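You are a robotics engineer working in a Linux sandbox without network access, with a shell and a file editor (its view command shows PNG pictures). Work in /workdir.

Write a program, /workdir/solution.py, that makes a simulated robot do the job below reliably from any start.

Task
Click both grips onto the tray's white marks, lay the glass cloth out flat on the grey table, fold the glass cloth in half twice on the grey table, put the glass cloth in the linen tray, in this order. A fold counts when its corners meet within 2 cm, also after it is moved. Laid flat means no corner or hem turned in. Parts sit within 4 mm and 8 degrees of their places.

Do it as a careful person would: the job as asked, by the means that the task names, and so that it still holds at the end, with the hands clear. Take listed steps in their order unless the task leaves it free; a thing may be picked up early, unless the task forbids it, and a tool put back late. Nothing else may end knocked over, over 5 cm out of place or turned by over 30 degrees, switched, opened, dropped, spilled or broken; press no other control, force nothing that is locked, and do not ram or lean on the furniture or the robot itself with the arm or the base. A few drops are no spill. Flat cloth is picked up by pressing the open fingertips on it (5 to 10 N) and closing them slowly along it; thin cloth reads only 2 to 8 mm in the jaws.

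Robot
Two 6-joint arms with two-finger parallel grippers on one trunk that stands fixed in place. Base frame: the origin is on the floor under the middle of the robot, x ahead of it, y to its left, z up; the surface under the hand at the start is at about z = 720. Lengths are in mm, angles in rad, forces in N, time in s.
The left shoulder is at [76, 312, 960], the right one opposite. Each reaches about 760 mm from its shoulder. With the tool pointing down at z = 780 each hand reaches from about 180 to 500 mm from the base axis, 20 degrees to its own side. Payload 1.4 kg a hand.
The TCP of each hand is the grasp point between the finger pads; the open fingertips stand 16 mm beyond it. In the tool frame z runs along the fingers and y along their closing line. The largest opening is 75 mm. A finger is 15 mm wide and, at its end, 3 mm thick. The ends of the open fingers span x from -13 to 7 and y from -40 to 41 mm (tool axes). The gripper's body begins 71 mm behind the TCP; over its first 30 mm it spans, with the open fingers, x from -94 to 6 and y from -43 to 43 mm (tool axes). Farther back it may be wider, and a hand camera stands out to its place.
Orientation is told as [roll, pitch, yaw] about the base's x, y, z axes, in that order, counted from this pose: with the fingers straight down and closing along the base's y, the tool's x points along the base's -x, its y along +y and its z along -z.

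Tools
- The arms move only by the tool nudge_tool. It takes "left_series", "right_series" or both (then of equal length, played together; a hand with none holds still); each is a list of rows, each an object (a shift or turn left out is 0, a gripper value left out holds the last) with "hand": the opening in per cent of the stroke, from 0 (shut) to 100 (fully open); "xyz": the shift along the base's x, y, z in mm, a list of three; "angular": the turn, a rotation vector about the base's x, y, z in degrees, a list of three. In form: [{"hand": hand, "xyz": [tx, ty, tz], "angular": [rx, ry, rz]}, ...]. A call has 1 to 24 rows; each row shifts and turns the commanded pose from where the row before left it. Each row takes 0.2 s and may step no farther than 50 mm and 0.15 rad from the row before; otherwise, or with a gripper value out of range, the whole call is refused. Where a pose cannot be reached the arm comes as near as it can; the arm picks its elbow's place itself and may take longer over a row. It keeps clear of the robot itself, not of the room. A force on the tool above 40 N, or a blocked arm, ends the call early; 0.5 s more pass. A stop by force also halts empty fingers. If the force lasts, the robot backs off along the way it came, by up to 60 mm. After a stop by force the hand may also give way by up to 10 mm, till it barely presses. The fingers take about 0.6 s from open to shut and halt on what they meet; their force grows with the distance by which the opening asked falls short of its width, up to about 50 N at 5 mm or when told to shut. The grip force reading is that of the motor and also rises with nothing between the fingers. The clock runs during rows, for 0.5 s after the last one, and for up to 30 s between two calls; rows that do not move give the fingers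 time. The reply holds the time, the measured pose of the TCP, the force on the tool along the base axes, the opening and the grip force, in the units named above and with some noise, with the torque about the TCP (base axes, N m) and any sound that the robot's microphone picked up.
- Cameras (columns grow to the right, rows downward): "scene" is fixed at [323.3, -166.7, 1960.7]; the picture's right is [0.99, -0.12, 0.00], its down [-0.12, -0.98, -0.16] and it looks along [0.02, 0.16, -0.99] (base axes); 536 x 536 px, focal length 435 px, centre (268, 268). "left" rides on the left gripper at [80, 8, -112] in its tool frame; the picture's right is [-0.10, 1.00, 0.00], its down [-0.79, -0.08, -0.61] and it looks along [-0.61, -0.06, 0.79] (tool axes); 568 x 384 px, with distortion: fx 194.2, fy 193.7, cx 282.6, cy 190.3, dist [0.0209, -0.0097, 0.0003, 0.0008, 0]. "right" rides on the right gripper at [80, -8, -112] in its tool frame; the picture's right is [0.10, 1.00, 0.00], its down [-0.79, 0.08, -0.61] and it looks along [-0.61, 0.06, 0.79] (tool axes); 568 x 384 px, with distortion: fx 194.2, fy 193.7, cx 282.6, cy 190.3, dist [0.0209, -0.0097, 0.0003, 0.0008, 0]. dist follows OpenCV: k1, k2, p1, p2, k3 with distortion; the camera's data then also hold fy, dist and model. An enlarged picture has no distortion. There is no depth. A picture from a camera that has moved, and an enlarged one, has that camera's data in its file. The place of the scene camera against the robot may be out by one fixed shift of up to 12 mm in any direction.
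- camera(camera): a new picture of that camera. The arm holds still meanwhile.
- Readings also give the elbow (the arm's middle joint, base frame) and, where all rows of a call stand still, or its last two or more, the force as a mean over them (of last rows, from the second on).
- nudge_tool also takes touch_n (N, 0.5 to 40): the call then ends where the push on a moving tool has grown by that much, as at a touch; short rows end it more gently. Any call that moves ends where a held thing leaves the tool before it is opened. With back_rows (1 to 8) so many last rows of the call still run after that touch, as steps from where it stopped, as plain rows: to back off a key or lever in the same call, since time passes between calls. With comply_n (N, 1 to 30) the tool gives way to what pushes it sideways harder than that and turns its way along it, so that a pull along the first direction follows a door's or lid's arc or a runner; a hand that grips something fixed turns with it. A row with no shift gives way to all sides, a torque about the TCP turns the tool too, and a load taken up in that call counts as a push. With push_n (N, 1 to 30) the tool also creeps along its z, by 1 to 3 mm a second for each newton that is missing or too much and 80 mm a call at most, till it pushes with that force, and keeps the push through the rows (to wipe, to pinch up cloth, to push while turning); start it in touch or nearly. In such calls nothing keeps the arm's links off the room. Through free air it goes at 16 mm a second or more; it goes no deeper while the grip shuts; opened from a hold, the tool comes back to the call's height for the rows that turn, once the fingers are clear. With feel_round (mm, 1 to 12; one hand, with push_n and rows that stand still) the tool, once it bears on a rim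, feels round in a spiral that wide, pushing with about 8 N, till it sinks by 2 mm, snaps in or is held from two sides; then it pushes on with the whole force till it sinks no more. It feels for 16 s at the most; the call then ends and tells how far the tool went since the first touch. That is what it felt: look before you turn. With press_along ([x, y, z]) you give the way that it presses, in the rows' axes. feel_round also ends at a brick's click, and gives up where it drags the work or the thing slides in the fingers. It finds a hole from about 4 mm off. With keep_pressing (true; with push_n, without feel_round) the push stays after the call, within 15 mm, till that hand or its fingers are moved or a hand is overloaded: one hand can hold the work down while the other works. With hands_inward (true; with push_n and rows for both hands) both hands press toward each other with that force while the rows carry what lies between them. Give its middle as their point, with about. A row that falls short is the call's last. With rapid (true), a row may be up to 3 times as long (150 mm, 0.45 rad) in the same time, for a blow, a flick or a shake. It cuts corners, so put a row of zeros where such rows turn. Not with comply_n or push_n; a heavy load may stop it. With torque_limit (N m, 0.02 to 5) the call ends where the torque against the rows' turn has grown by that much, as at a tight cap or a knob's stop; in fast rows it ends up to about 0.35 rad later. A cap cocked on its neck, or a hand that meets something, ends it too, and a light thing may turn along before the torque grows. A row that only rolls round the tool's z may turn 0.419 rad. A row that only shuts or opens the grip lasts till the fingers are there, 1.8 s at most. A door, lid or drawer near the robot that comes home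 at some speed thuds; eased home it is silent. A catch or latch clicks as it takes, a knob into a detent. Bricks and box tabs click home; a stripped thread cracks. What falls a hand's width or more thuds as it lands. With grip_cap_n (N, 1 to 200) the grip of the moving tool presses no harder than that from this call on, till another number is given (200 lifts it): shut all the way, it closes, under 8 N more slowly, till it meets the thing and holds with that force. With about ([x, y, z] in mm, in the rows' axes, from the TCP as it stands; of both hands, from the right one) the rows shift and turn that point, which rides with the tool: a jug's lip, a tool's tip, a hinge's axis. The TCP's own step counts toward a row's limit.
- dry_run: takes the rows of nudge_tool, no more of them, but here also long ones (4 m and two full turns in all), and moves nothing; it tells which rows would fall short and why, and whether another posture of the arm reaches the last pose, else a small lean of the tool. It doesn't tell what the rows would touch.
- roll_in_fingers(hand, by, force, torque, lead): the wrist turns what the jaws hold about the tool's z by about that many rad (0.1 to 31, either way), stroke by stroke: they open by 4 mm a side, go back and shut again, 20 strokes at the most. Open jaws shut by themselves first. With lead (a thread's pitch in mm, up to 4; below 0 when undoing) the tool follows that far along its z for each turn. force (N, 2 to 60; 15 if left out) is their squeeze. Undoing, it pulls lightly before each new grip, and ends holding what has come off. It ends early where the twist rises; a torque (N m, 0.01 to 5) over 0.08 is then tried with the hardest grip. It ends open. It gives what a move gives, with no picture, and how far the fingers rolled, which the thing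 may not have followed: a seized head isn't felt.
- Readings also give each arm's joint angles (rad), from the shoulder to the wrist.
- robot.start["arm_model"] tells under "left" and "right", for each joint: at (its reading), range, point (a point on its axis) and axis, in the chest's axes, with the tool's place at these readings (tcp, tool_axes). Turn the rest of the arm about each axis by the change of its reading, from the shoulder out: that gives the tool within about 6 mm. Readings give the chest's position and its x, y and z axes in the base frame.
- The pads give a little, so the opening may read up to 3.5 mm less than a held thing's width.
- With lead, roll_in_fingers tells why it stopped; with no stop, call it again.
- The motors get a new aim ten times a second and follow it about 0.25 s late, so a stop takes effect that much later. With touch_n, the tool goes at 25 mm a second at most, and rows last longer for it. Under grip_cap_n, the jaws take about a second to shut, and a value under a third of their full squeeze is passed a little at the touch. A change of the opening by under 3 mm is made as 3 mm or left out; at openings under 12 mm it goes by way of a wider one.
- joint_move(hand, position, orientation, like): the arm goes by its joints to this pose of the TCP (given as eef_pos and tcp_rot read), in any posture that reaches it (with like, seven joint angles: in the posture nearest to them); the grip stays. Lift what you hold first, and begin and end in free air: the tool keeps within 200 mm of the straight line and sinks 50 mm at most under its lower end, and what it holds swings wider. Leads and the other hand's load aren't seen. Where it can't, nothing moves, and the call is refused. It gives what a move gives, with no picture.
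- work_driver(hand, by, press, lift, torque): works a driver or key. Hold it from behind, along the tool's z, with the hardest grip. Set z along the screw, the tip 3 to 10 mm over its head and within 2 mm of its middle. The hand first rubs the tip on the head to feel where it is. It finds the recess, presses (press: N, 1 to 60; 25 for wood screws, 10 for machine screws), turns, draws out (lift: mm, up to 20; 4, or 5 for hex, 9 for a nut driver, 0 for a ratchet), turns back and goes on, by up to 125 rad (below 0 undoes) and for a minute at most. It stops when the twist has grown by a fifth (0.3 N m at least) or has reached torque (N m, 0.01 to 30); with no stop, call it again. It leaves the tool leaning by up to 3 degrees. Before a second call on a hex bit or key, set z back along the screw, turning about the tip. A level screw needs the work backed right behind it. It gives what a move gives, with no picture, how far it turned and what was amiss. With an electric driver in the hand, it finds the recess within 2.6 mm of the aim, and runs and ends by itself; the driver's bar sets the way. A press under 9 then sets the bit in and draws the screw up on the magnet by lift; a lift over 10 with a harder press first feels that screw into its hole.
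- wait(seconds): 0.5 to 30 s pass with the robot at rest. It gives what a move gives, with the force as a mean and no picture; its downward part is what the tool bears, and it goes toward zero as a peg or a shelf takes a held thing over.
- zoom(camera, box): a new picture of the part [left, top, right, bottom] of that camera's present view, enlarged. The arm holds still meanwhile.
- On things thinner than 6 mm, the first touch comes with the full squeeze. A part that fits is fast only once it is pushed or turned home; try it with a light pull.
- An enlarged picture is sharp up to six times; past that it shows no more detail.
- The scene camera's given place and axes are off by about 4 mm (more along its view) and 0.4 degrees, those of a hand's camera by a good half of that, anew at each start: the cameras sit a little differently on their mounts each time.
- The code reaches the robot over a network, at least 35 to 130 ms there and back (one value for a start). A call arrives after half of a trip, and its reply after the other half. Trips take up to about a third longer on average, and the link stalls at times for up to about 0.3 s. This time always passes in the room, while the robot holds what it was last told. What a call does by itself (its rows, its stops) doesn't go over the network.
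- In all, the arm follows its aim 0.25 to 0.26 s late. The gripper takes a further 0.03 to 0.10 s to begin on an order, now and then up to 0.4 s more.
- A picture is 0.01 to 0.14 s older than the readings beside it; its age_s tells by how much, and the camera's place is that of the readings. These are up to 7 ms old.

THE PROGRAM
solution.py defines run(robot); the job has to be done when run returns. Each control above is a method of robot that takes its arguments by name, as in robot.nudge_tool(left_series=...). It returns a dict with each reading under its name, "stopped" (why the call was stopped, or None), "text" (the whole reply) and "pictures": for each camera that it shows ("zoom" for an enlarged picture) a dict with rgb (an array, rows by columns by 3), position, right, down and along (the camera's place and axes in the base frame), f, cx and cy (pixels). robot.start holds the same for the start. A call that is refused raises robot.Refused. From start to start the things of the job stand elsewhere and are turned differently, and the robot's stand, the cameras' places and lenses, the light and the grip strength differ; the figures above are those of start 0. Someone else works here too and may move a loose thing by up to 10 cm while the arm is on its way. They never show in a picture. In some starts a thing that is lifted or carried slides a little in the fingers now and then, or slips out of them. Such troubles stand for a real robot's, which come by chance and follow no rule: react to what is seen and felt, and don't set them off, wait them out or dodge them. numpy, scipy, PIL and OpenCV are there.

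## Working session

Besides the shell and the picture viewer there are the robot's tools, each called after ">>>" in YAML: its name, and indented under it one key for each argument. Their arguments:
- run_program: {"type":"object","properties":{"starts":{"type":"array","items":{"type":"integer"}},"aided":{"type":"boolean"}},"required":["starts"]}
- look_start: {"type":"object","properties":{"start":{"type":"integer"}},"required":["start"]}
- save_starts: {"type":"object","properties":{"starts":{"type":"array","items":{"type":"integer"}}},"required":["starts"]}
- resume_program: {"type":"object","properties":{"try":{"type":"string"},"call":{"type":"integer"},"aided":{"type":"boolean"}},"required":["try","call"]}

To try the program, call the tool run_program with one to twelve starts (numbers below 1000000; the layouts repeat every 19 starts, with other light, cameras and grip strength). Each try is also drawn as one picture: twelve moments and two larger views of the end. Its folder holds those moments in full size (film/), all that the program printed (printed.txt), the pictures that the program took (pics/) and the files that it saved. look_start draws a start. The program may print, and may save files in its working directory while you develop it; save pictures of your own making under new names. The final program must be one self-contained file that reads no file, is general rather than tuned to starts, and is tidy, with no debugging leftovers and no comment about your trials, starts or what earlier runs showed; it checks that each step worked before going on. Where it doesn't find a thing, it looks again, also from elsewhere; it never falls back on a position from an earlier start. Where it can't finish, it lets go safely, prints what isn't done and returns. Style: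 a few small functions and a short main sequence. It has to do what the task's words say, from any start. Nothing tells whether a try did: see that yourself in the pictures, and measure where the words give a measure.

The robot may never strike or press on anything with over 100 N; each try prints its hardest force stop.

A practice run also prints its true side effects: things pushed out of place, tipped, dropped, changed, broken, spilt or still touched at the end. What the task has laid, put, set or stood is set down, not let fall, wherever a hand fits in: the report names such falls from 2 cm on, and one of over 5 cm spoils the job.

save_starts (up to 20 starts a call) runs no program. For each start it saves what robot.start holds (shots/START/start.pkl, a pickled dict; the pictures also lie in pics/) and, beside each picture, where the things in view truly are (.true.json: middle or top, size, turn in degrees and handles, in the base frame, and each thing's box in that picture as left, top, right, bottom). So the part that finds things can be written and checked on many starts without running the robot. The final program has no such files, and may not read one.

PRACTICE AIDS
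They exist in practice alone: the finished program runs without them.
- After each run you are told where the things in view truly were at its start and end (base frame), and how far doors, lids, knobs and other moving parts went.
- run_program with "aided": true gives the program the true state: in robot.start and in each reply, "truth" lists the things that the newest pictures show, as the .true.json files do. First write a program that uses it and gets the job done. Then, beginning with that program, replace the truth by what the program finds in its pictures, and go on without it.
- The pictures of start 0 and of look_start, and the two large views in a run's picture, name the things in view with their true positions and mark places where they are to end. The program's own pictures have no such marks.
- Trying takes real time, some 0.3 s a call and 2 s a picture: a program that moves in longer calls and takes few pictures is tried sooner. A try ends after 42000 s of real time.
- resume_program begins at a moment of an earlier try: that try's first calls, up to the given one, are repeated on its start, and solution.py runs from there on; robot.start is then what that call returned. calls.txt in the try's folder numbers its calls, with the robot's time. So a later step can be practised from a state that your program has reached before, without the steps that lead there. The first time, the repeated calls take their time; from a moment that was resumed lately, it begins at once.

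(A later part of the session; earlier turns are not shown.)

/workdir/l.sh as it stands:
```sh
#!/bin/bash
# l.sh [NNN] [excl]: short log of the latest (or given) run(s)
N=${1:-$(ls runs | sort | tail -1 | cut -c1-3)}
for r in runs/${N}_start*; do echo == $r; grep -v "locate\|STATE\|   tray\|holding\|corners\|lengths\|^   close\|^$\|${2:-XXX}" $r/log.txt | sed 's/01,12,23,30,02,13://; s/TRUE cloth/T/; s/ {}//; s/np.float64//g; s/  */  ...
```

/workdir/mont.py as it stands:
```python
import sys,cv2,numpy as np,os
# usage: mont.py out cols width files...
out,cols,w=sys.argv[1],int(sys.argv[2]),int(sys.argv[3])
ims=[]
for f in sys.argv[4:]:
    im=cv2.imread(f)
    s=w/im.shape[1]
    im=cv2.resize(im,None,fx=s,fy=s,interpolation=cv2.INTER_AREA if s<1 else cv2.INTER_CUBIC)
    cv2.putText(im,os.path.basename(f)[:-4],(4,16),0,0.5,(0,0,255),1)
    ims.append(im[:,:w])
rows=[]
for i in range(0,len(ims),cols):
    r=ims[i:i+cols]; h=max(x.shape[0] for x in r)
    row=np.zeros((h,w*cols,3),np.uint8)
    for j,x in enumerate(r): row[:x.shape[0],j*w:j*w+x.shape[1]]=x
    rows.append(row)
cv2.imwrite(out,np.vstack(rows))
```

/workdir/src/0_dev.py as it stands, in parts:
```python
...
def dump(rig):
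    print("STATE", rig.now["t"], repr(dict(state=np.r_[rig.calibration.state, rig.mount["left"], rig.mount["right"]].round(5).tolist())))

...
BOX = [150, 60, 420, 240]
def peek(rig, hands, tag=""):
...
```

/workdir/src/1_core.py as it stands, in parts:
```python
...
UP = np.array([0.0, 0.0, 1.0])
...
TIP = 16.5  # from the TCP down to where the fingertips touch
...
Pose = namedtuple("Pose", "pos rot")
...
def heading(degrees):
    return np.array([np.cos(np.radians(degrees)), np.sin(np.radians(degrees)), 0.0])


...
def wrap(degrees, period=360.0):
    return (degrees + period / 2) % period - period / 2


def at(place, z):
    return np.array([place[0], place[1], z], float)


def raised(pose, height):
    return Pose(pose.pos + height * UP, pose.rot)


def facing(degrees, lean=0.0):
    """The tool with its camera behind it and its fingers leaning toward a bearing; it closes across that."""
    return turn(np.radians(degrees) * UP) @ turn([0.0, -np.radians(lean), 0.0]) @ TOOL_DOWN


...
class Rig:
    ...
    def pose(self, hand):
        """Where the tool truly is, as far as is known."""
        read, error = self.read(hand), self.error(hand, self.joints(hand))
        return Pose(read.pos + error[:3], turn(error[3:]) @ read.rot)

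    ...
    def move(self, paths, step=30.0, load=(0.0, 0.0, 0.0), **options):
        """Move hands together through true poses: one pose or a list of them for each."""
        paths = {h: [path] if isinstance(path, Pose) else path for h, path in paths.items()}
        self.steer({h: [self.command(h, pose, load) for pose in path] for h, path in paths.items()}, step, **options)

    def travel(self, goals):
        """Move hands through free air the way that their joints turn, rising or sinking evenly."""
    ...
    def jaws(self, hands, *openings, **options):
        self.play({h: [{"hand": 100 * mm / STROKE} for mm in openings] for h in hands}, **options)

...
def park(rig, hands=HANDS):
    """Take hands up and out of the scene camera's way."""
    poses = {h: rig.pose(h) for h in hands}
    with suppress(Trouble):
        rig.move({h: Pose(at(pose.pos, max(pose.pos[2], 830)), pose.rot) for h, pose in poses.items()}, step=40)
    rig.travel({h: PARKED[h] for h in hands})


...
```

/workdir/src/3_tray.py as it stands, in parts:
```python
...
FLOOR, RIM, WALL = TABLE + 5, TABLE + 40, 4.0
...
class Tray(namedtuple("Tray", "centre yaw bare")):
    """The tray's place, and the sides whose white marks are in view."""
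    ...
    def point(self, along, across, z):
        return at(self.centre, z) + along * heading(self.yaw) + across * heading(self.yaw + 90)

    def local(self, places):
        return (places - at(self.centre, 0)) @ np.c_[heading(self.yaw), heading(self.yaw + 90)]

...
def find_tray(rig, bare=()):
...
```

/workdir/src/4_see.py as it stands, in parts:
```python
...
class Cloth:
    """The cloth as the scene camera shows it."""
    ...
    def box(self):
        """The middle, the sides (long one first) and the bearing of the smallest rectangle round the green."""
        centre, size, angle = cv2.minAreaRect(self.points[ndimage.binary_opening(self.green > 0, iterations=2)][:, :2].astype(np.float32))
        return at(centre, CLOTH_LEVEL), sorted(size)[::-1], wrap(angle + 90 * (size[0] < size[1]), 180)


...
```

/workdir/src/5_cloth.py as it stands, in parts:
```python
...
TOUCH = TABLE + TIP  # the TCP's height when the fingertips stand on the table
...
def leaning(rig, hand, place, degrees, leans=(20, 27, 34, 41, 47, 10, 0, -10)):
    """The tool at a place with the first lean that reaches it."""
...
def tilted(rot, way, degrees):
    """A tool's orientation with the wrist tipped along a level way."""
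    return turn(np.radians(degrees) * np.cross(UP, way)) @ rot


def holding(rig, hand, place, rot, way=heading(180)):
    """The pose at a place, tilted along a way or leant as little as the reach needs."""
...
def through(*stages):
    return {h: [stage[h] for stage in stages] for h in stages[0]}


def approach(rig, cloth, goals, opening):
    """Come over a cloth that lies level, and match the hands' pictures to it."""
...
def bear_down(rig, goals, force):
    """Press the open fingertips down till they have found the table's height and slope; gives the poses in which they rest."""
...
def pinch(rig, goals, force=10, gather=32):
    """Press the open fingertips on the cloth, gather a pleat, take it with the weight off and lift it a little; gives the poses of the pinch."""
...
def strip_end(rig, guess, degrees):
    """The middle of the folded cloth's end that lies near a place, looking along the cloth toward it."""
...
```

```bash
cd /workdir; cat src/2_vision.py src/4_see.py; cat x4.py s.sh st.py sl.sh b.sh nog.sh pk.py
```

```text
# ---------------------------------------------------------------- pictures

class View:
    """A picture, freed of distortion and colour cast, with its camera."""

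    def __init__(self, picture):
        self.centre = np.array(picture["position"], float)
        self.axes = np.array([picture["right"], picture["down"], picture["along"]], float).T
        self.focal = np.array([picture["f"], picture.get("fy", picture["f"])])
        self.middle = np.array([picture["cx"], picture["cy"]]) - 0.5
        rgb = picture["rgb"]
        if "dist" in picture:
            lens = np.array([[self.focal[0], 0, self.middle[0]], [0, self.focal[1], self.middle[1]], [0, 0, 1]])
            rgb = cv2.undistort(rgb, lens, np.array(picture["dist"], float))
        image = cv2.GaussianBlur(rgb.astype(np.float32), (0, 0), 0.7)
        some = image.reshape(-1, 3)[::5]
        grey = some[(np.ptp(some, axis=1) < 0.22 * some.max(1)) & (some.max(1) > 70)]
        cast = np.median(grey / grey.mean(1, keepdims=True), axis=0) if len(grey) > 200 else np.ones(3)
        self.image = (image / cast).astype(np.float32)
        self.scored = {None: self.image}

    def moved(self, pivot, change):
        """The same picture with its camera shifted, and turned about a pivot."""
        view, spin = copy.copy(self), turn(change[3:])
        view.centre, view.axes = pivot + change[:3] + spin @ (self.centre - pivot), spin @ self.axes
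        return view

    def pixels(self, points):
        local = (np.asarray(points, float) - self.centre) @ self.axes
        return local[..., :2] / np.maximum(local[..., 2:], 1.0) * self.focal + self.middle

    def sample(self, points, score=None):
        """The picture's colours, or a score of them, at a two-dimensional array of points."""
        where = self.pixels(points).astype(np.float32)
        if score not in self.scored:
            self.scored[score] = score(self.image)
        return cv2.remap(self.scored[score], where[..., 0], where[..., 1], cv2.INTER_LINEAR)


def grid(centre, half, degrees=0.0, step=1.0):
    """Level points round a centre, out to half[0] along a bearing and half[1] across it."""
    along, across = (np.arange(-reach, reach + step / 2, step) for reach in np.broadcast_to(half, 2))
    return centre + along[:, None, None] * heading(degrees) + across[None, :, None] * heading(degrees + 90)


def greenness(image):
    return (image[..., 1] - image[..., 0]) / (image[..., 1] + image[..., 0] + 20) - 0.09


def lightness(image):
    return image.mean(-1)


def saturation(image):
    return (image[..., 1] - image[..., 2]) / (image[..., 1] + image[..., 2] + 20)


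def yellow_hue(image):
    red, green, blue = np.moveaxis(image, -1, 0)
    return np.minimum(saturation(image) - 0.07, (0.4 * (green - blue) - np.abs(red - 1.08 * green)) / (green + 20))


def tray_colour(image):
    colours = image[yellow_hue(image) > 0]
    if len(colours) < 500:
        raise Trouble("the tray is not in sight")
    return np.median(colours[colours[:, 1] > 0.75 * np.percentile(colours[:, 1], 95)], axis=0)


def yellowness(image):
    _, green, blue = tray_colour(image)
    return np.minimum(2 * yellow_hue(image), 0.4 * ((image[..., 1] - image[..., 2]) / (green - blue) - 0.4))


def darkness(image):
    return np.minimum(0.58 - image[..., 1] / tray_colour(image)[1], 0.32 - saturation(image))


def biggest(mask):
    labels, count = ndimage.label(mask)
    return labels == 1 + np.argmax(np.bincount(labels.ravel())[1:]) if count else mask


def borders(score):
    """Where a score changes sign: places as (column, row), and unit normals that point uphill."""
    inside = score > 0
    rows, cols = np.nonzero(inside & ~ndimage.binary_erosion(inside, border_value=1))
    slopes = np.gradient(cv2.GaussianBlur(np.tanh(12 * score), (0, 0), 1.5))
    normals = np.c_[slopes[1][rows, cols], slopes[0][rows, cols]]
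    normals /= norm(normals, axis=1, keepdims=True) + 1e-9
    return np.c_[cols, rows] - 0.45 * normals, normals


def clear_of_fingers(view, pose, width, places):
    """Which places of a hand's picture are neither at its margin nor at the gripper."""
    tip = view.pixels(pose.pos + TIP * pose.rot[:, 2])
    across, below = (places - tip).T
    inside = (places > 5).all(1) & (places < np.array(view.image.shape[1::-1]) - 6).all(1)
    return inside & ((below < -8) | (np.abs(across) > 0.72 * width + 20 + 1.05 * below))


def drawn(view, points, tangents):
    """An anticlockwise outline as a view shows it: places and inward normals."""
    places = view.pixels(points)
    along = view.pixels(points + tangents) - places
    return places, np.c_[along[:, 1], -along[:, 0]] / (norm(along, axis=1, keepdims=True) + 1e-9)


def align(places, normals, draw, prior, blur=1.0):
    """Fit draw(change) -> (places, normals) to seen borders: the change, its covariance, the number that fit."""
    root = np.linalg.cholesky(prior)
    guess = np.zeros(len(root))
    for gate in (40, 28, 20, 14, 10, 7, 5, 4, 3, 2.5, 2, 2):
        model, front = draw(root @ guess)
        weight = 2.0 * gate + 4
        far, near = cKDTree(np.c_[model, weight * front]).query(np.c_[places, weight * normals])
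        miss = ((places - model[near]) * front[near]).sum(1)
        trust = (far < 1.5 * gate + 4) / (1 + (2.5 * miss / gate) ** 2) ** 2 / (blur * (1.0 + gate)) ** 2
        slopes = np.array([((draw(root @ guess + 0.01 * way)[0] - model)[near] * front[near]).sum(1) * 100 for way in root.T])
        certainty = (slopes * trust) @ slopes.T + np.eye(len(root))
        guess += np.linalg.solve(certainty, (slopes * trust) @ miss - guess)
    return root @ guess, root @ np.linalg.solve(certainty, root.T), int(((np.abs(miss) < 1.5) & (far < 7)).sum())



# ---------------------------------------------------------------- seeing the cloth

CLOTH_LEVEL = TABLE + 2
LONG, SHORT = 492.0, 338.0
STRIPE, PERIOD = 14.0, 84.5  # white stripes run along the long side, the first one on its very edge

Corner = namedtuple("Corner", "score place inward hand hemmed")
Corner.__doc__ = "A corner that lies open. Looking inward along its short edge, it is on the side of that hand."


def side_of(hand):
    return 1 if hand == "left" else -1


def box_means(image, step):
    """A function that gives, for each cell, the mean over a box at given distances (mm) from it."""
    pad = int(100 / step)
    sums = cv2.integral(np.pad(image.astype(np.float32), pad, mode="edge"))

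    def mean(rows, cols):
        (top, bottom), (left, right) = (sorted(round(mm / step) + pad for mm in span) for span in (rows, cols))
        part = lambda row, col: sums[row:row + image.shape[0], col:col + image.shape[1]]
        return (part(bottom, right) - part(top, right) - part(bottom, left) + part(top, left)) / ((bottom - top) * (right - left))

    return mean


def find_corners(view, centre, half, bearings, step=2.0, by_stripe=0.5):
    """Corners of the cloth: a square green patch with bare table beyond it, told apart by the nearest stripe."""
    found = []
    for inward in bearings:
        points = grid(at(centre, CLOTH_LEVEL), half, inward, step)
        green, light = box_means(view.sample(points, greenness) > 0, step), box_means(view.sample(points, lightness) + 1, step)
        for hand in HANDS:
            way = -side_of(hand) * np.array([1, 1])
            square = (green((0, 12), way * (0, 44)) + green((0, 16), way * (0, 10)) - 1 - green((-10, 0), way * (0, 44))
                      - 2 * green((-26, -10), way * (-10, 44)) - green((-10, 16), way * (-10, 0)))
            bare = np.maximum(light((-26, -18), way * (2, 42)), light((-12, -2), way * (-12, -4)))
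            hem = light((-10, -4), way * (2, 42)) / bare - 1
            stripe = green((20, 58), way * (2, 30)) - green((72, 82), way * (2, 30))
            for hemmed, score in ((True, square - 5 * np.maximum(0.09 - hem, 0)), (False, square - by_stripe * (1 - stripe) - 5 * np.maximum(hem - 0.05, 0))):
                for cell in np.argwhere((score > 0.6) & (score == ndimage.maximum_filter(score, 9))):
                    place = points[tuple(cell)] - step / 2 * (heading(inward) + heading(inward + 90)) - hemmed * STRIPE * heading(inward)
                    found.append(Corner(score[tuple(cell)], place, wrap(inward), hand, hemmed))
    best = []
    for corner in sorted(found, key=lambda corner: -corner.score):
        if all(norm(corner.place - other.place) > 30 for other in best):
            best.append(corner)
    return best


class Cloth:
    """The cloth as the scene camera shows it."""

    def __init__(self, rig, centre=(480, -20), half=(330, 540)):
        points = grid(at(centre, CLOTH_LEVEL), half, step=3)
        green = rig.look(centre, max(half)).sample(points, greenness) > 0
        green = biggest(ndimage.binary_dilation(ndimage.binary_opening(green), iterations=4)) & green
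        if green.sum() < 500:
            raise Trouble("the cloth is not in sight")
        low, high = points[green].min(0), points[green].max(0)
        self.middle, self.half = (low + high) / 2, (high - low)[:2] / 2 + 45
        self.view = rig.look(self.middle, self.half.max())
        self.points = grid(self.middle, self.half)
        self.green = self.view.sample(self.points, greenness)
        self.mask = self.silhouette()
        save("cloth", (self.view.sample(self.points) * np.where(self.mask & ~ndimage.binary_erosion(self.mask), 0, 1)[..., None])[::-1, ::-1]); true_corners(rig)  # DEV

    def silhouette(self):
        """Green, and what is next to it and lighter than the table."""
        green = biggest(ndimage.binary_dilation(self.green > 0, iterations=10)) & (self.green > 0)
        gap, colours = ndimage.distance_transform_edt(~green), self.view.sample(self.points)
        light = lightness(colours)
        table = (gap > 22) & (np.ptp(colours, axis=2) < 0.15 * light) & (light > 0.6 * np.median(light[gap > 22]))
        ground = ndimage.gaussian_filter(light * table, 20) / (ndimage.gaussian_filter(table * 1.0, 20) + 1e-6)
        mask = ndimage.binary_closing(green | (gap < 18) & (light > 1.07 * ground), iterations=3)
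        return biggest(ndimage.binary_opening(ndimage.binary_fill_holes(mask), iterations=2))

    def outline(self, view):
        """The borders of the green, for a cloth that lies level."""
        places, normals = borders(self.green)
        points = self.points[0, 0] + np.c_[places[:, ::-1], np.zeros(len(places))]
        return points, np.c_[normals[:, 0], -normals[:, 1], np.zeros(len(places))]

    def corners(self):
        found = find_corners(self.view, self.middle, norm(self.half), range(0, 360, 6))
        print("   corners", [(round(float(k.score), 2), k.place[:2].astype(int).tolist(), int(k.inward), k.hand, k.hemmed) for k in found])  # DEV
        return found

    def flat_corners(self):
        """The near and the far corner on each hand's side, if the cloth lies flat and square to the robot."""
        corners = self.corners()
        near, far = corner_pair(corners, 0), corner_pair(corners, 180)
        if near and far:
            ring = np.array([near["left"].place, near["right"].place, far["left"].place, far["right"].place])
            sides, diagonals = norm(ring - np.roll(ring, -1, 0), axis=1), norm(ring[:2] - ring[2:], axis=1)
            area = (self.green > 0).sum() / (LONG * (SHORT - 4 * STRIPE))
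            print("   flat?", sides, diagonals, round(area, 3))  # DEV
            if np.abs(sides - [LONG, SHORT] * 2).max() < 22 and np.ptp(diagonals) < 35 and area > 0.93:
                return {"left": ring[[0, 3]], "right": ring[[1, 2]]}

    def middle_line(self, near, far):
        """The ends of the line that halves the stripes, judged where these lie smoothest."""
        points = grid((near + far) / 2, (SHORT / 2, LONG / 2 + 25), bearing(far - near))
        green = ndimage.binary_opening(self.view.sample(points, greenness) > 0, iterations=2)
        first, last = green.argmax(1), green.shape[1] - 1 - green[:, ::-1].argmax(1)
        rows = np.nonzero(green.sum(1) > 0.9 * LONG)[0]
        lengths = (last - first)[rows]
        fit = np.polyfit(rows, (first + last)[rows] / 2, 1, w=1 / (1 + ((np.percentile(lengths, 80) - lengths) / 4) ** 2))
        print("   lengths", lengths[::25], "middles", ((first + last)[rows] / 2 - np.polyval(fit, rows))[::25], np.polyval(fit, [0, SHORT]) - (green.shape[1] - 1) / 2)  # DEV
        across = heading(bearing(far - near) + 90)
        return [end + (np.polyval(fit, row) - (green.shape[1] - 1) / 2) * across for end, row in ((near, 0), (far, SHORT))]

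    def box(self):
        """The middle, the sides (long one first) and the bearing of the smallest rectangle round the green."""
        centre, size, angle = cv2.minAreaRect(self.points[ndimage.binary_opening(self.green > 0, iterations=2)][:, :2].astype(np.float32))
        return at(centre, CLOTH_LEVEL), sorted(size)[::-1], wrap(angle + 90 * (size[0] < size[1]), 180)


def corner_pair(corners, degrees):
    """The corners of a long edge for both hands, where the cloth lies beyond that edge toward a bearing."""
    turned = [corner for corner in corners if abs(wrap(corner.inward - degrees)) < 50]
    for first in turned:
        for second in turned:
            apart = (first.place - second.place) @ heading(degrees + 90) * side_of(first.hand)
            if first.score > 0.8 and first.hand != second.hand and first.hemmed == second.hemmed and apart > 150:
                return {first.hand: first, second.hand: second}
#!/usr/bin/env python3
# x4.py devfile TESTS RUN:n [RUN:n ...] : builds with these states (picked by time), prints the calls to resume at
import sys, re, subprocess
dev, tests, *specs = sys.argv[1:]
states = {}
for spec in specs:
    run, n = spec.split(":")
    lines = [l for l in open(f"runs/{run}/log.txt") if l.startswith("STATE")]
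    line = lines[int(n) - 1 if int(n) > 0 else int(n)]
    t = float(line.split()[1]); state = eval(line[line.index("["):line.rindex("]") + 1])
    best = None
    for l in open(f"runs/{run}/calls.txt"):
        p = l.split()
        try:
            if float(p[1]) <= t + 0.001 and p[3] == "nudge_tool": best = p
        except (ValueError, IndexError): pass
    states[t] = state
    print(run, "resume at", best[:4])
open("dev/_v.py", "w").write(open(f"dev/{dev}.py").read() + f"\nSTATES = {states}\nTESTS = {tests}\n" + '''
def run(robot):
    rig = Rig(robot)
    restore(rig, STATES[min(STATES, key=lambda t: abs(t - rig.now["t"]))])
    try:
        TESTS(rig)
    except (Trouble, IndexError, TypeError, StopIteration) as t:
        import traceback; print(traceback.format_exc()[-600:])
        builtins.print("FAILED", repr(t))
        let_go(rig, HANDS)
    print("   box", Cloth(rig).box()); dump(rig)
''')
print(subprocess.run(["./b.sh", "dev/_v.py"], capture_output=True, text=True).stdout.split("\n")[0])
#!/bin/bash
# s.sh [cols] [width]: short log and montage of the latest run
R=$(ls runs | sort | tail -1 | cut -c1-3); ./l.sh $R "felt\|  end \|note\|box\|shut"; python3 mont.py m.png ${1:-5} ${2:-320} $(ls runs/${R}_*/d*peek.png 2>/dev/null) $(ls runs/${R}_*/d*cloth.png | tail -1)
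#!/usr/bin/env python3
# st.py NNN... : one line per step of each try
import sys, glob, re, numpy as np
for n in sys.argv[1:]:
    for d in sorted(glob.glob(f"runs/{n}_start*"), key=lambda d: int(d.split("start")[1])):
        out, step, extra, t = [], "grips", [], ""
        for l in open(d + "/log.txt"):
            if l.startswith("STEP"): step = l.split()[1]; extra = []
            elif "peek pinched" in l: extra.append("w" + re.search(r"\[(.*?)\]", l).group(1).replace(", ", "/"))
            elif "LOPSIDED" in l: extra.append("lop" + "/".join(re.findall(r"-?\d+\.\d", l.replace("float64", ""))))
            elif l.startswith("Looking again"): extra.append("!" + l[15:60].strip())
            elif l.startswith("STATE"): t = l.split()[1]
            elif "TRUE cloth" in l and step:
                c = np.array(eval(l[l.index("[["):l.index("]]") + 2])); op = float(l[l.index("]]") + 2:].split()[0]); top = float(l[l.index("]]") + 2:].split()[1])
                D = lambda i, j: np.linalg.norm(c[i] - c[j])
                if step == "spread": r = f"{op} h{top - 720:.0f}"
                elif step == "fold1": r = f"{(c[0] - c[1]).tolist()}{(c[3] - c[2]).tolist()} {D(0,1):.0f}/{D(3,2):.0f}".replace(" ", "", 4)
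                elif step == "grips": r = ""
                else: r = f"{(c[0] - c[3]).tolist()}{(c[1] - c[2]).tolist()} {D(0,3):.0f}/{D(1,2):.0f}|{D(0,1):.0f}/{D(3,2):.0f}|{D(0,2):.0f}/{D(1,3):.0f}".replace(" ", "", 4)
                out.append(" ".join([step, *extra, r]).strip()); step = None
        if step: out.append(" ".join([step, *extra, "?"]))
        print(d[5:], "t", t, " ; ".join(out))
#!/bin/bash
# sl.sh RUN step starts...: the log of one step
R=$1; S=$2; shift; shift
for s in "$@"; do echo "== $s"; awk "/STEP $S/{f=1} f&&/STATE/{exit} f" runs/${R}_start$s/log.txt | grep -v "locate\|holding\|   tray\|lopsided\|corners\|felt\|shut\|  end \|${X:-XXX}" | sed 's/01,12,23,30,02,13://; s/TRUE cloth/T/; s/np.float64//g; s/  */ /g; s/array//g; s/ {}//' | cut -c1-190; done
#!/bin/bash
./mk.sh src/1_core.py src/0_dev.py src/2_vision.py src/3_tray.py src/4_see.py src/5_cloth.py "$@"
#!/bin/bash
# full chain without the grips
sed 's/^        fit_grips(rig)$/        pass/' src/6_main.py > dev/_nog.py && ./b.sh dev/_nog.py
#!/usr/bin/env python3
# pk.py RUN step cols width [starts...] : montage of the pictures that a step saved (peeks and the cloth after it)
import sys, glob, re, subprocess, os
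n, step, cols, width, *starts = sys.argv[1:]
files = []
for d in sorted(glob.glob(f"runs/{n}_start*"), key=lambda d: int(d.split("start")[1])):
    if starts and d.split("start")[1] not in starts: continue
    pics = sorted(glob.glob(d + "/d[0-9]*.png"))
    cloths = [i for i, p in enumerate(pics) if p.endswith("_cloth.png")]
    steps, k = [], -1
    for l in open(d + "/log.txt"):
        if "TRUE cloth" in l: k += 1
        if l.startswith("STEP") and l.split()[1] == step: steps.append(k)
    if not steps: continue
    k = steps[-1] if step == "spread" else steps[0]
    part = pics[cloths[k] + 1:(cloths[k + 1] + 1 if k + 1 < len(cloths) else None)]
    files += [p for p in part if "loc_" not in p and "close" not in p]
subprocess.run(["python3", "mont.py", "m.png", cols, width, *files])
print(len(files))
```

```bash
cd /workdir && cat src/3_tray.py; cat dev/b2.py
```

```text
# ---------------------------------------------------------------- the tray and its grips

FLOOR, RIM, WALL = TABLE + 5, TABLE + 40, 4.0
GRIP_LENGTH, GRIP_WIDTH, GRIP_HEIGHT = 80.0, 14.0, 22.0
SLOT = 12.0  # how far a grip goes down over the rim
GRASP = 20.0  # from a held grip's foot up to the TCP
CARRY = RIM + GRASP + 9
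NEAR, FAR = -1, 1


class Tray(namedtuple("Tray", "centre yaw bare")):
    """The tray's place, and the sides whose white marks are in view."""

    HALF = np.array([165.0, 125.0])

    def point(self, along, across, z):
        return at(self.centre, z) + along * heading(self.yaw) + across * heading(self.yaw + 90)

    def local(self, places):
        return (places - at(self.centre, 0)) @ np.c_[heading(self.yaw), heading(self.yaw + 90)]

    def mark(self, side):
        return self.point(side * (self.HALF[0] - WALL / 2), 0, RIM)

    def right_edge(self):
        return min(self.point(end * self.HALF[0], -self.HALF[1], 0)[1] for end in (NEAR, FAR))

    def level_under(self, place):
        """The height at which a grip's foot stands there."""
        beyond = (np.abs(self.local(place)) - self.HALF).max()
        return FLOOR if beyond < -8 else TABLE if beyond > 6 else RIM - SLOT + 2

    def outline(self, view):
        """The yellow silhouette: the rim where a wall is seen from within, else the wall's shaded foot, and the marks' ends."""
        radius, points, tangents = 20.0, [], []
        for quarter, signs in enumerate(((1, 1), (-1, 1), (-1, -1), (1, -1))):
            hub, start = self.point(*(self.HALF - radius) * signs, 0), self.yaw + 90 * quarter
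            steps = [(angle, 0.0) for angle in range(0, 90, 6)] + [(90, run) for run in np.arange(0, 2 * (self.HALF[quarter % 2] - radius), 2.0)]
            points += [hub + radius * heading(start + angle) + run * heading(start + 180) for angle, run in steps]
            tangents += [heading(start + angle + 90) for angle, _ in steps]
        points, tangents = np.array(points), np.array(tangents)
        points[:, 2] = np.where(np.cross(tangents, view.centre - points)[:, 2] > 0, RIM - 1, TABLE + 9)
        yellow = np.abs(self.local(points)[:, 1]) > GRIP_LENGTH / 2 + 6
        pieces = [(points[yellow], tangents[yellow])]
        for side in self.bare:
            for end in (-1, 1):
                over = np.array([self.point(side * (self.HALF[0] - min(run, WALL)), end * GRIP_LENGTH / 2, RIM - max(run - WALL, 0)) for run in range(14)])
                pieces.append((over[:-1], -side * end * np.diff(over, axis=0)))
        return [np.vstack(part) for part in zip(*pieces)]


def find_tray(rig, bare=()):
    points = grid(at((450, 250), RIM), 400, step=4)
    yellow = biggest(ndimage.binary_opening(rig.look(points[100, 100], 400).sample(points, yellowness) > 0, iterations=2))
    if yellow.sum() * 16 < 2 * Tray.HALF.prod():
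        raise Trouble("the tray is not in sight")
    centre, size, angle = cv2.minAreaRect(points[yellow][:, :2].astype(np.float32))
    rough = np.r_[centre, wrap(angle + 90 * (size[0] < size[1]), 180)]
    view = rig.look(centre, 210)

    def tray(change):
        return Tray(rough[:2] + change[:2], rough[2] + change[2], tuple(bare))

    change = align(*borders(yellowness(view.image)), lambda c: drawn(view, *tray(c).outline(view)), np.diag([15.0, 15.0, 5.0]) ** 2)[0]
    print("   tray", tray(change).centre, round(tray(change).yaw, 2), [(t["centre"], t["yaw"] + 90) for t in true_things(rig, "linen tray") if "centre" in t])  # DEV
    return tray(change)


def find_grips(view, centre, half):
    """The middles and bearings of dark bars of a grip's size."""
    points = grid(centre, half, step=0.5)
    dark = view.sample(points, darkness)
    labels, count = ndimage.label(ndimage.binary_opening(dark > 0, iterations=7))
    found = []
    for label in range(1, count + 1):
        blob = points[labels == label]
        spreads, axes = np.linalg.eigh(np.cov(blob[:, :2].T))
        width, length = np.sqrt(12 * np.abs(spreads))
        if 10 < width < 32 and 68 < length < 100 and len(blob) / 4 > 0.85 * width * length and np.percentile(dark[labels == label], 85) > 0.12:
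            print("      grip", blob.mean(0), round(width, 1), round(length, 1), round(bearing(axes[:, 1]), 1), round(np.percentile(dark[labels == label], 85), 2))  # DEV
            found.append((blob.mean(0), bearing(axes[:, 1])))
    return found


def astride(rig, place, line):
    """The left tool upright at a place, set to close across a line."""
    poses = [Pose(place, facing(wrap(line + 90, 180) - 90 + half)) for half in (0, 180)]
    poses = [pose for pose in poses if rig.reaches("left", pose) and rig.reaches("left", raised(pose, 30))]
    if not poses:
        raise Trouble("a place on the tray is out of reach")
    return min(poses, key=lambda pose: abs(rig.arms["left"].solve(pose)[0][5]) + 0.2 * norm(turn_between(pose.rot, rig.pose("left").rot)))


def holds(rig, width):
    return abs(rig.width("left") - width + 1) < 2.5


def grasp(rig, goal, width):
    """Come down astride a thing of that width and shut the fingers on it."""
    rig.jaws(["left"], 34)
    rig.settle({"left": raised(goal, 26)}, within=2)
    rig.settle({"left": goal}, within=2, tries=1)
    rig.jaws(["left"], 0)
    if not holds(rig, width):
        raise Trouble("the fingers did not get hold")


def pick_grip(rig, tray, centre, line):
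    """Take a grip by its middle and lift it just over the rim's height."""
    foot = tray.level_under(centre)
    goal = astride(rig, at(centre, foot + GRASP), line)
    rig.jaws(["left"], 60)
    for height in (100, 55):
        rig.travel({"left": raised(goal, height)})
        view = rig.locate("left", tray.outline, yellowness)
    seen = [grip for grip in find_grips(view, at(centre, foot + GRIP_HEIGHT / 2), 70) if norm((grip[0] - centre)[:2]) < 20]
    if not seen:
        raise Trouble("the grip is no longer there")
    centre, line = seen[0]
    goal = Pose(at(centre, foot + GRASP), turn(np.radians(wrap(line - bearing(goal.rot[:, 0]), 180)) * UP) @ goal.rot)
    grasp(rig, goal, GRIP_WIDTH)
    rig.move({"left": Pose(at(centre, CARRY), goal.rot)}, step=20)


def held_middle(view, pose):
    """How far the middle of the held grip lies from the TCP, judged by its sides and its end under the camera."""
    line = bearing(-pose.rot[:, 0])
    top = grid(pose.pos - 27 * heading(line) + (GRIP_HEIGHT - GRASP - 1) * UP, (6, 16), line, 0.25)
    dark = biggest(view.sample(top, darkness) > 0)
    if abs(dark.mean() * 32 - GRIP_WIDTH) > 4:
        raise Trouble("the grip does not lie straight in the fingers")
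    across = (top[dark].mean(0) - pose.pos) @ heading(line + 90)
    foot = grid(pose.pos - 40 * heading(line) + across * heading(line + 90) - GRASP * UP, (25, 16), line, 0.25)
    ends = np.where(biggest(view.sample(foot, darkness) > 0), (foot - pose.pos) @ heading(line), 0.0).min(0)
    along = np.sort(ends)[12] + GRIP_LENGTH / 2
    print("      held", round(along, 1), round(across, 1), "width", round(dark.mean() * 32, 1))  # DEV
    return along * heading(line) + across * heading(line + 90)


def mark_middle(view, tray, side, line):
    """The middle of a white mark, judged by its end under the camera."""
    colours = view.sample(grid(tray.mark(side) - GRIP_LENGTH / 2 * heading(line) - UP, (15, 0.5), line, 0.25)).mean(1)
    whiteness = colours[:, 2] / (colours[:, 1] + 1)
    bare, white = np.median(whiteness[:12]), np.median(whiteness[-12:])
    print("      mark", round(15 - 30 * np.mean(whiteness > (bare + white) / 2), 1), round(bare, 2), round(white, 2))  # DEV
    if white - bare < 0.15:
        raise Trouble("the white mark is not in sight")
    return tray.mark(side) + (15 - 30 * np.mean(whiteness > (bare + white) / 2)) * heading(line)


def line_up(rig, tray, side):
    """Bring the held grip over a mark; gives the pose in which it would sit home."""
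    over = astride(rig, at(tray.mark(side), CARRY), tray.yaw + 90)
    rig.travel({"left": Pose(over.pos - 45 * side * heading(tray.yaw), over.rot)})
    view, along = rig.locate("left", tray.outline, yellowness), -over.rot[:, 0]
    seat = mark_middle(view, tray, side, bearing(along)) - held_middle(view, rig.pose("left")) + (GRASP - SLOT) * UP
    rig.settle({"left": Pose(seat + (SLOT + 7) * UP, over.rot)}, within=2.5)
    before = rig.pose("left").pos
    rig.locate("left", tray._replace(bare=[other for other in tray.bare if other != side]).outline, yellowness)
    return Pose(seat + along * (along @ (rig.pose("left").pos - before)), over.rot)


def slot_on(rig, seat):
    """Lower the held grip over the rim; where it lands on the rim's top, try a little to each side."""
    for offset in (0, 1.4, -1.4, 2.8, -2.8):
        goal = Pose(seat.pos + offset * seat.rot[:, 1], seat.rot)
        rig.settle({"left": raised(goal, SLOT + 4)}, within=0.8)
        rig.glance("left"); true_grips(rig, "over")  # DEV
        for force in (2, 9):
            rig.press({"left": raised(goal, 5)}, force)
            print(f"      in {offset} {force}", rig.pose('left').pos - goal.pos)  # DEV
            if rig.pose("left").pos[2] < seat.pos[2] + 0.6 * SLOT:
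                return goal
    raise Trouble("the grip would not go over the rim")


def press_home(rig, seat, clicks):
    """Press till the grip snaps, which it does only right on its mark."""
    for offset in (0, 2.5, -2.5, 5, -5):
        goal = Pose(seat.pos + offset * seat.rot[:, 0], seat.rot)
        if rig.clicks == clicks:
            rig.settle({"left": raised(goal, 5)}, within=1.2, tries=3)
        with suppress(Trouble):
            for force in (9, 16, 22, 27):
                if rig.clicks == clicks:
                    rig.press({"left": goal}, force)
                    print(f"      press {offset} {force}", rig.pose('left').pos - goal.pos, rig.now["left_contact_force"][2])  # DEV


def fit_grip(rig, tray, side):
    """Take the nearest loose grip and click it on; one that will not go on is stood back in the tray."""
    grips = find_grips(rig.look(tray.centre, 270), at(tray.centre, FLOOR + GRIP_HEIGHT / 2), 260)
    loose = [grip for grip in grips if all(norm(grip[0] - tray.mark(done)) > 45 for done in (NEAR, FAR) if done not in tray.bare)]
    if not loose:
        raise Trouble("no loose grip is in sight")
    pick_grip(rig, tray, *min(loose, key=lambda grip: (tray.level_under(grip[0]) == TABLE, norm(grip[0] - tray.mark(side)))))
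    clicks, why = rig.clicks, "the grip did not snap on"
    try:
        press_home(rig, slot_on(rig, line_up(rig, tray, side)), clicks)
    except Trouble as trouble:
        why = str(trouble)
    if rig.clicks == clicks:
        if holds(rig, GRIP_WIDTH):
            places = at(rig.pose("left").pos, CARRY), tray.point(0, 0, CARRY), tray.point(0, 0, FLOOR + GRASP)
            rig.move({"left": [Pose(place, rig.pose("left").rot) for place in places]}, step=15)
        raise Trouble(why)


def slide_tray(rig, tray, shift):
    """Slide the tray straight ahead or back by its left wall."""
    goal = astride(rig, tray.point(-50, Tray.HALF[1] - WALL / 2, RIM + 4), tray.yaw)
    rig.jaws(["left"], 34)
    rig.travel({"left": raised(goal, 60)})
    rig.locate("left", tray.outline, yellowness)
    grasp(rig, goal, WALL)
    rig.settle({"left": Pose(goal.pos + shift * heading(0), goal.rot)}, within=4, tries=2)


def shift_needed(rig, tray, side, margin):
    """How far ahead the tray has to go for a mark to be within reach by a margin."""
    for shift in range(0, 200, 5):
        with suppress(Trouble):
            astride(rig, at(tray.mark(side), CARRY) + side * (margin - shift) * heading(0), tray.yaw + 90)
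            return -side * shift
    raise Trouble("the tray is out of reach")


def fit_grips(rig):
    """Click on the near grip and then the far one. The tray is slid so that each mark is within reach, and put back."""
    bare, shifted = [NEAR, FAR], 0.0
    for _ in range(14):
        try:
            tray = find_tray(rig, bare)
            true_grips(rig)  # DEV
            shift = shift_needed(rig, tray, bare[0], 12) and shift_needed(rig, tray, bare[0], 25) if bare else -shifted
            if shift:
                slide_tray(rig, tray, shift)
                shifted += shift
            elif bare:
                fit_grip(rig, tray, bare[0])
                bare.pop(0)
            else:
                return
        except Trouble as trouble:
            print(f"Looking again: {trouble}.")
        let_go(rig, ["left"])
    raise Trouble("the grips would not go on")
BOX[:] = [140, 20, 430, 250]
def level_out(rig, goals, force):
    for _ in range(4):
        with suppress(Trouble):
            rig.press(goals, force)
        misses = [rig.rests_at(h, goal) for h, goal in goals.items()]
        print("      felt", [(round(m[0], 1), round(np.degrees(m[1]), 2)) for m in misses], [rig.now[h + "_contact_force"][2] for h in goals], [rig.pose(h).pos - goal.pos for h, goal in goals.items()])  # DEV
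        goals = {h: Pose(at(rig.pose(h).pos, goal.pos[2]), goal.rot) for h, goal in goals.items()}
        if all(abs(slope) < 0.008 and abs(height) < 2 for height, slope in misses):
            break
    return goals

def opened(pin, way, opening, lift=0.0):
    return {"left": Pose(pin.pos + opening / 2 * way + lift / 2 * UP, tilted(pin.rot, -way, np.degrees(lift / max(opening, 1))))}

def stroke(rig, pin, way, openings, force, lift=0.0):
    for _ in range(4):
        with suppress(Trouble):
            rig.move(through(*(opened(pin, way, opening, lift * min(1, opening / 25 - 0.6)) for opening in openings)), load=force * UP, openings=openings)
            return
        openings = openings[-1:]

def stow2(rig, lateral=-35, inset=18, span=70):
    tray, cloth = find_tray(rig), Cloth(rig)
    centre, size, line = cloth.box()
    line = wrap(line - 90, 180)
    way = heading(line + 90)
    end = strip_end(rig, centre + size[0] / 2 * way, line + 90)
    pin = leaning(rig, "left", at(end - (inset + span) * way + lateral * heading(line), TOUCH + 4), line, (15, 20, 27, 10))
    rig.travel({"right": Pose(np.array([340.0, -335.0, 1020.0]), facing(0, 28))})
    approach(rig, cloth, opened(pin, way, 26), 26)
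    pin = Pose(bear_down(rig, opened(pin, way, 26), 8)["left"].pos - 13 * way, pin.rot)
    stroke(rig, pin, way, np.linspace(26, span, 6), 6, lift=3.5)
    pin = Pose(level_out(rig, opened(pin, way, span), 13)["left"].pos - span / 2 * way, pin.rot)
    peek(rig, ["left"], "pressed")
    stroke(rig, pin, way, np.linspace(span, 20, 8)[1:], 13)
    peek(rig, ["left"], "gathered")
    with suppress(Trouble):
        rig.move({"left": raised(opened(pin, way, 20)["left"], 1.5)}, step=8)
    for _ in range(3):
        with suppress(Trouble):
            rig.jaws(["left"], 0)
            break
    start = opened(pin, way, 20)["left"].pos
    rig.move({"left": Pose(start + 25 * UP, pin.rot)}, step=15)
    peek(rig, ["left"], f"pinched {[rig.width('left')]}")

    def carried(place, degrees, tilt):
        ahead = heading(degrees + 90)
        return holding(rig, "left", place, tilted(turn(np.radians(degrees - line) * UP) @ pin.rot, ahead, tilt), ahead)

    def over(along, height, tilt):
        return carried(tray.point(along, 5 - lateral * -1 * 1.0, FLOOR + TIP + height), tray.yaw + 90, tilt)

    rig.move({"left": [carried(start - 35 * way + 100 * UP, line, 5), carried(start - 100 * way + 245 * UP, line, 25),
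                       carried(at((start + tray.point(60, 0, 0)) / 2, TOUCH + 265), 45, 25), over(60, 255, 25), over(125, 235, 25)]}, step=20)
    peek(rig, ["left"], "hang")
    rig.move({"left": [over(122, 180, 20), over(85, 155, 15), over(-20, 65, 0), over(-38, 45, 0), over(-34, 14, 0)]}, step=15)
    peek(rig, ["left"], "low")
    out = heading(tray.yaw + 180)
    goal = over(-34, 4, 0)
    rig.settle({"left": raised(goal, 8)}, within=2, tries=2)
    rig.move({"left": raised(goal, 1)}, step=8)
    rig.press({"left": goal}, 8)
    pin2 = Pose(at(rig.pose("left").pos, goal.pos[2]) - 3 * out, goal.rot)
    stroke(rig, pin2, out, [14, 22, 30], 8)
    pin2 = Pose(level_out(rig, opened(pin2, out, 30), 9)["left"].pos - 15 * out, goal.rot)
    peek(rig, ["left"], "half")
    stroke(rig, pin2, out, np.linspace(30, span, 6)[1:], 9)
    peek(rig, ["left"], "open")
    rig.move({"left": [raised(rig.pose("left"), height) for height in (0, 60)]}, step=12)
    park(rig)
```

```bash
cd /workdir
cat > dev/c1.py <<'EOF'
BOX[:] = [100, 20, 470, 270]
def swivel(rig, cloth, tray, hand="left"):
    centre, size, line = cloth.box()
    line = wrap(line - 90, 180)
    target = tray.point(0, -Tray.HALF[1] - 200, TOUCH + 4)
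    target[0] = min(target[0], 420)
    def stage(share):
        return {hand: holding(rig, hand, at(centre + share * (target - centre), TOUCH + 4), facing(line - 110 + share * (180 + tray.yaw - line)))}
    approach(rig, cloth, stage(0), 70)
    bear_down(rig, stage(0), 7)
    rig.move(through(*(stage(share) for share in np.linspace(0, 1, 13)[1:])), step=15, load=7 * UP)
    peek(rig, [hand], "turned")
    rig.move({hand: [raised(rig.pose(hand), height) for height in (0, 45)]}, step=12)
    park(rig, [hand])

def haul(rig, opening=75, inset=28, height=45):
    tray, cloth = find_tray(rig), Cloth(rig)
    centre, size, line = cloth.box()
    line = wrap(line - 90, 180)
    way = heading(line + 90)
    end = strip_end(rig, centre + size[0] / 2 * way, line + 90)
    upright = leaning(rig, "left", at(end - inset * way, TOUCH + 2), line, (10, 0, 20))
    goals = {"left": Pose(upright.pos, tilted(upright.rot, way, 3.5))}
    rig.travel({"right": Pose(np.array([340.0, -335.0, 1020.0]), facing(0, 28))})
    approach(rig, cloth, goals, opening)
    start = pinch(rig, goals, force=13)["left"].pos
    along = tray.local(start)[0]
    def over(across, height, tilt=0):
        return holding(rig, "left", tray.point(along, across, RIM + TIP + height), tilted(upright.rot, way, tilt), way)
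    rig.move({"left": [over(tray.local(start)[1] + 10, height), over(-125, height, 15)]}, step=12)
    peek(rig, [], "rim")
    rig.move({"left": [over(0, height, 15)]}, step=12)
    peek(rig, [], "mid")
    rig.move({"left": [over(80, height - 15, 15)]}, step=12)
    peek(rig, [], "80")
    rig.move({"left": [over(110, 10, 15)]}, step=12)
    peek(rig, [], "110")
    rig.move({"left": [over(95, -15, 0)]}, step=12)
    rig.jaws(["left"], 20, 35)
    peek(rig, ["left"], "open")
    rig.move({"left": [over(95, 60, 0)]}, step=12)
    park(rig)

def both(rig, **k):
    swivel(rig, Cloth(rig), find_tray(rig))
    dump(rig)
    haul(rig, **k)
EOF
./x4.py c1 "lambda rig: both(rig)" 110_start43:6
```

```text
110_start43 resume at ['350', '339.9', 's', 'nudge_tool']
built
```

>>> resume_program:
  try: "110_start43"
  call: 350
  aided: true

```text
start 43: the program ran to its end; ended at 419 s after 74 calls; force stops 0; side effects: none; picture: runs/114_start43/film.png
truly, at the start (base frame, mm): linen tray middle [447.0, 250.0, 740.0], turned -99.0 degrees; tray grip middle [401.0, 278.0, 736.0], turned -99.0 degrees; tray grip middle [493.0, 222.0, 736.0], turned -99.0 degrees; glass cloth middle [489.0, -268.0, 738.0], its own corners [[434.0, -154.0, 721.0], [576.0, -178.0, 721.0], [482.0, -300.0, 743.0], [325.0, -360.0, 722.0]], 30% lying open; grey table top [597.0, -61.0, 720.0], turned -90.0 degrees; linen tray top [447.0, 250.0, 725.0], turned -9.0 degrees
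truly, at the end (base frame, mm): linen tray middle [447.0, 253.0, 740.0], turned -99.0 degrees; tray grip middle [285.0, 277.0, 759.0], turned -99.0 degrees; tray grip middle [608.0, 228.0, 759.0], turned -99.0 degrees; glass cloth middle [530.0, 280.0, 738.0], its own corners [[549.0, 138.0, 728.0], [546.0, 136.0, 727.0], [551.0, 166.0, 737.0], [538.0, 154.0, 737.0]], 22% lying open; grey table top [597.0, -61.0, 720.0], turned -90.0 degrees; linen tray top [447.0, 253.0, 725.0], turned -9.0 degrees
```

```bash
cd /workdir && ./s.sh 4 400
```

```text
== runs/114_start43
 T [[343, 20, 722], [351, 19, 721], [363, 18, 732], [358, 21, 729]] 0.26 739.0 [ 8.1 16.3 6.6 16.6 22.4 10.8]
 peek turned [[392, -86, 736]] c0 [ 378 -200 722] 0-3 [ 8 -12 -8] 1-2 [ 4 -10 -12] 0-1 [ 4 -7 1] 3-2 [ 0 -5 -3]
 T [[378, -200, 722], [374, -193, 721], [369, -184, 733], [369, -188, 730]] 0.27 739.0 [ 8.1 15.8 5. 17. 21.4 11.4]
 peek pressed [[503, -31, 738]] c0 [ 378 -200 722] 0-3 [ 9 -12 -8] 1-2 [ 5 -9 -12] 0-1 [ 4 -7 1] 3-2 [ 0 -4 -3]
 peek gathered [[505, -32, 738]] c0 [ 388 -192 722] 0-3 [ 8 -13 -8] 1-2 [ 4 -11 -12] 0-1 [ 4 -7 1] 3-2 [ 0 -5 -3]
 peek pinched [5.0] [[500, -30, 753]] c0 [ 392 -189 722] 0-3 [ 5 -16 -9] 1-2 [-17 -14 -9] 0-1 [ 4 -7 1] 3-2 [-18 -5 1]
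 peek rim [] c0 [505 -66 722] 0-3 [ 10 -13 -9] 1-2 [-10 -20 -9] 0-1 [ 6 -5 1] 3-2 [-14 -12 1]
 peek mid [] c0 [539 65 721] 0-3 [ 12 -3 -24] 1-2 [ -8 -11 -41] 0-1 [ 7 -1 0] 3-2 [-13 -9 -17]
 peek 80 [] c0 [547 117 734] 0-3 [ 11 -14 -4] 1-2 [ -5 -26 -3] 0-1 [4 0 0] 3-2 [-12 -12 1]
 peek 110 [] c0 [549 138 728] 0-3 [ 10 -16 -10] 1-2 [ -5 -30 -10] 0-1 [3 2 1] 3-2 [-12 -12 1]
 peek open [[561, 314, 773]] c0 [549 138 728] 0-3 [ 11 -16 -9] 1-2 [ -5 -30 -10] 0-1 [3 2 1] 3-2 [-13 -12 0]
 T [[549, 138, 728], [546, 136, 727], [551, 166, 737], [538, 154, 737]] 0.22 788.0 [ 3.7 32. 17.7 21.4 29.5 22.1]
```

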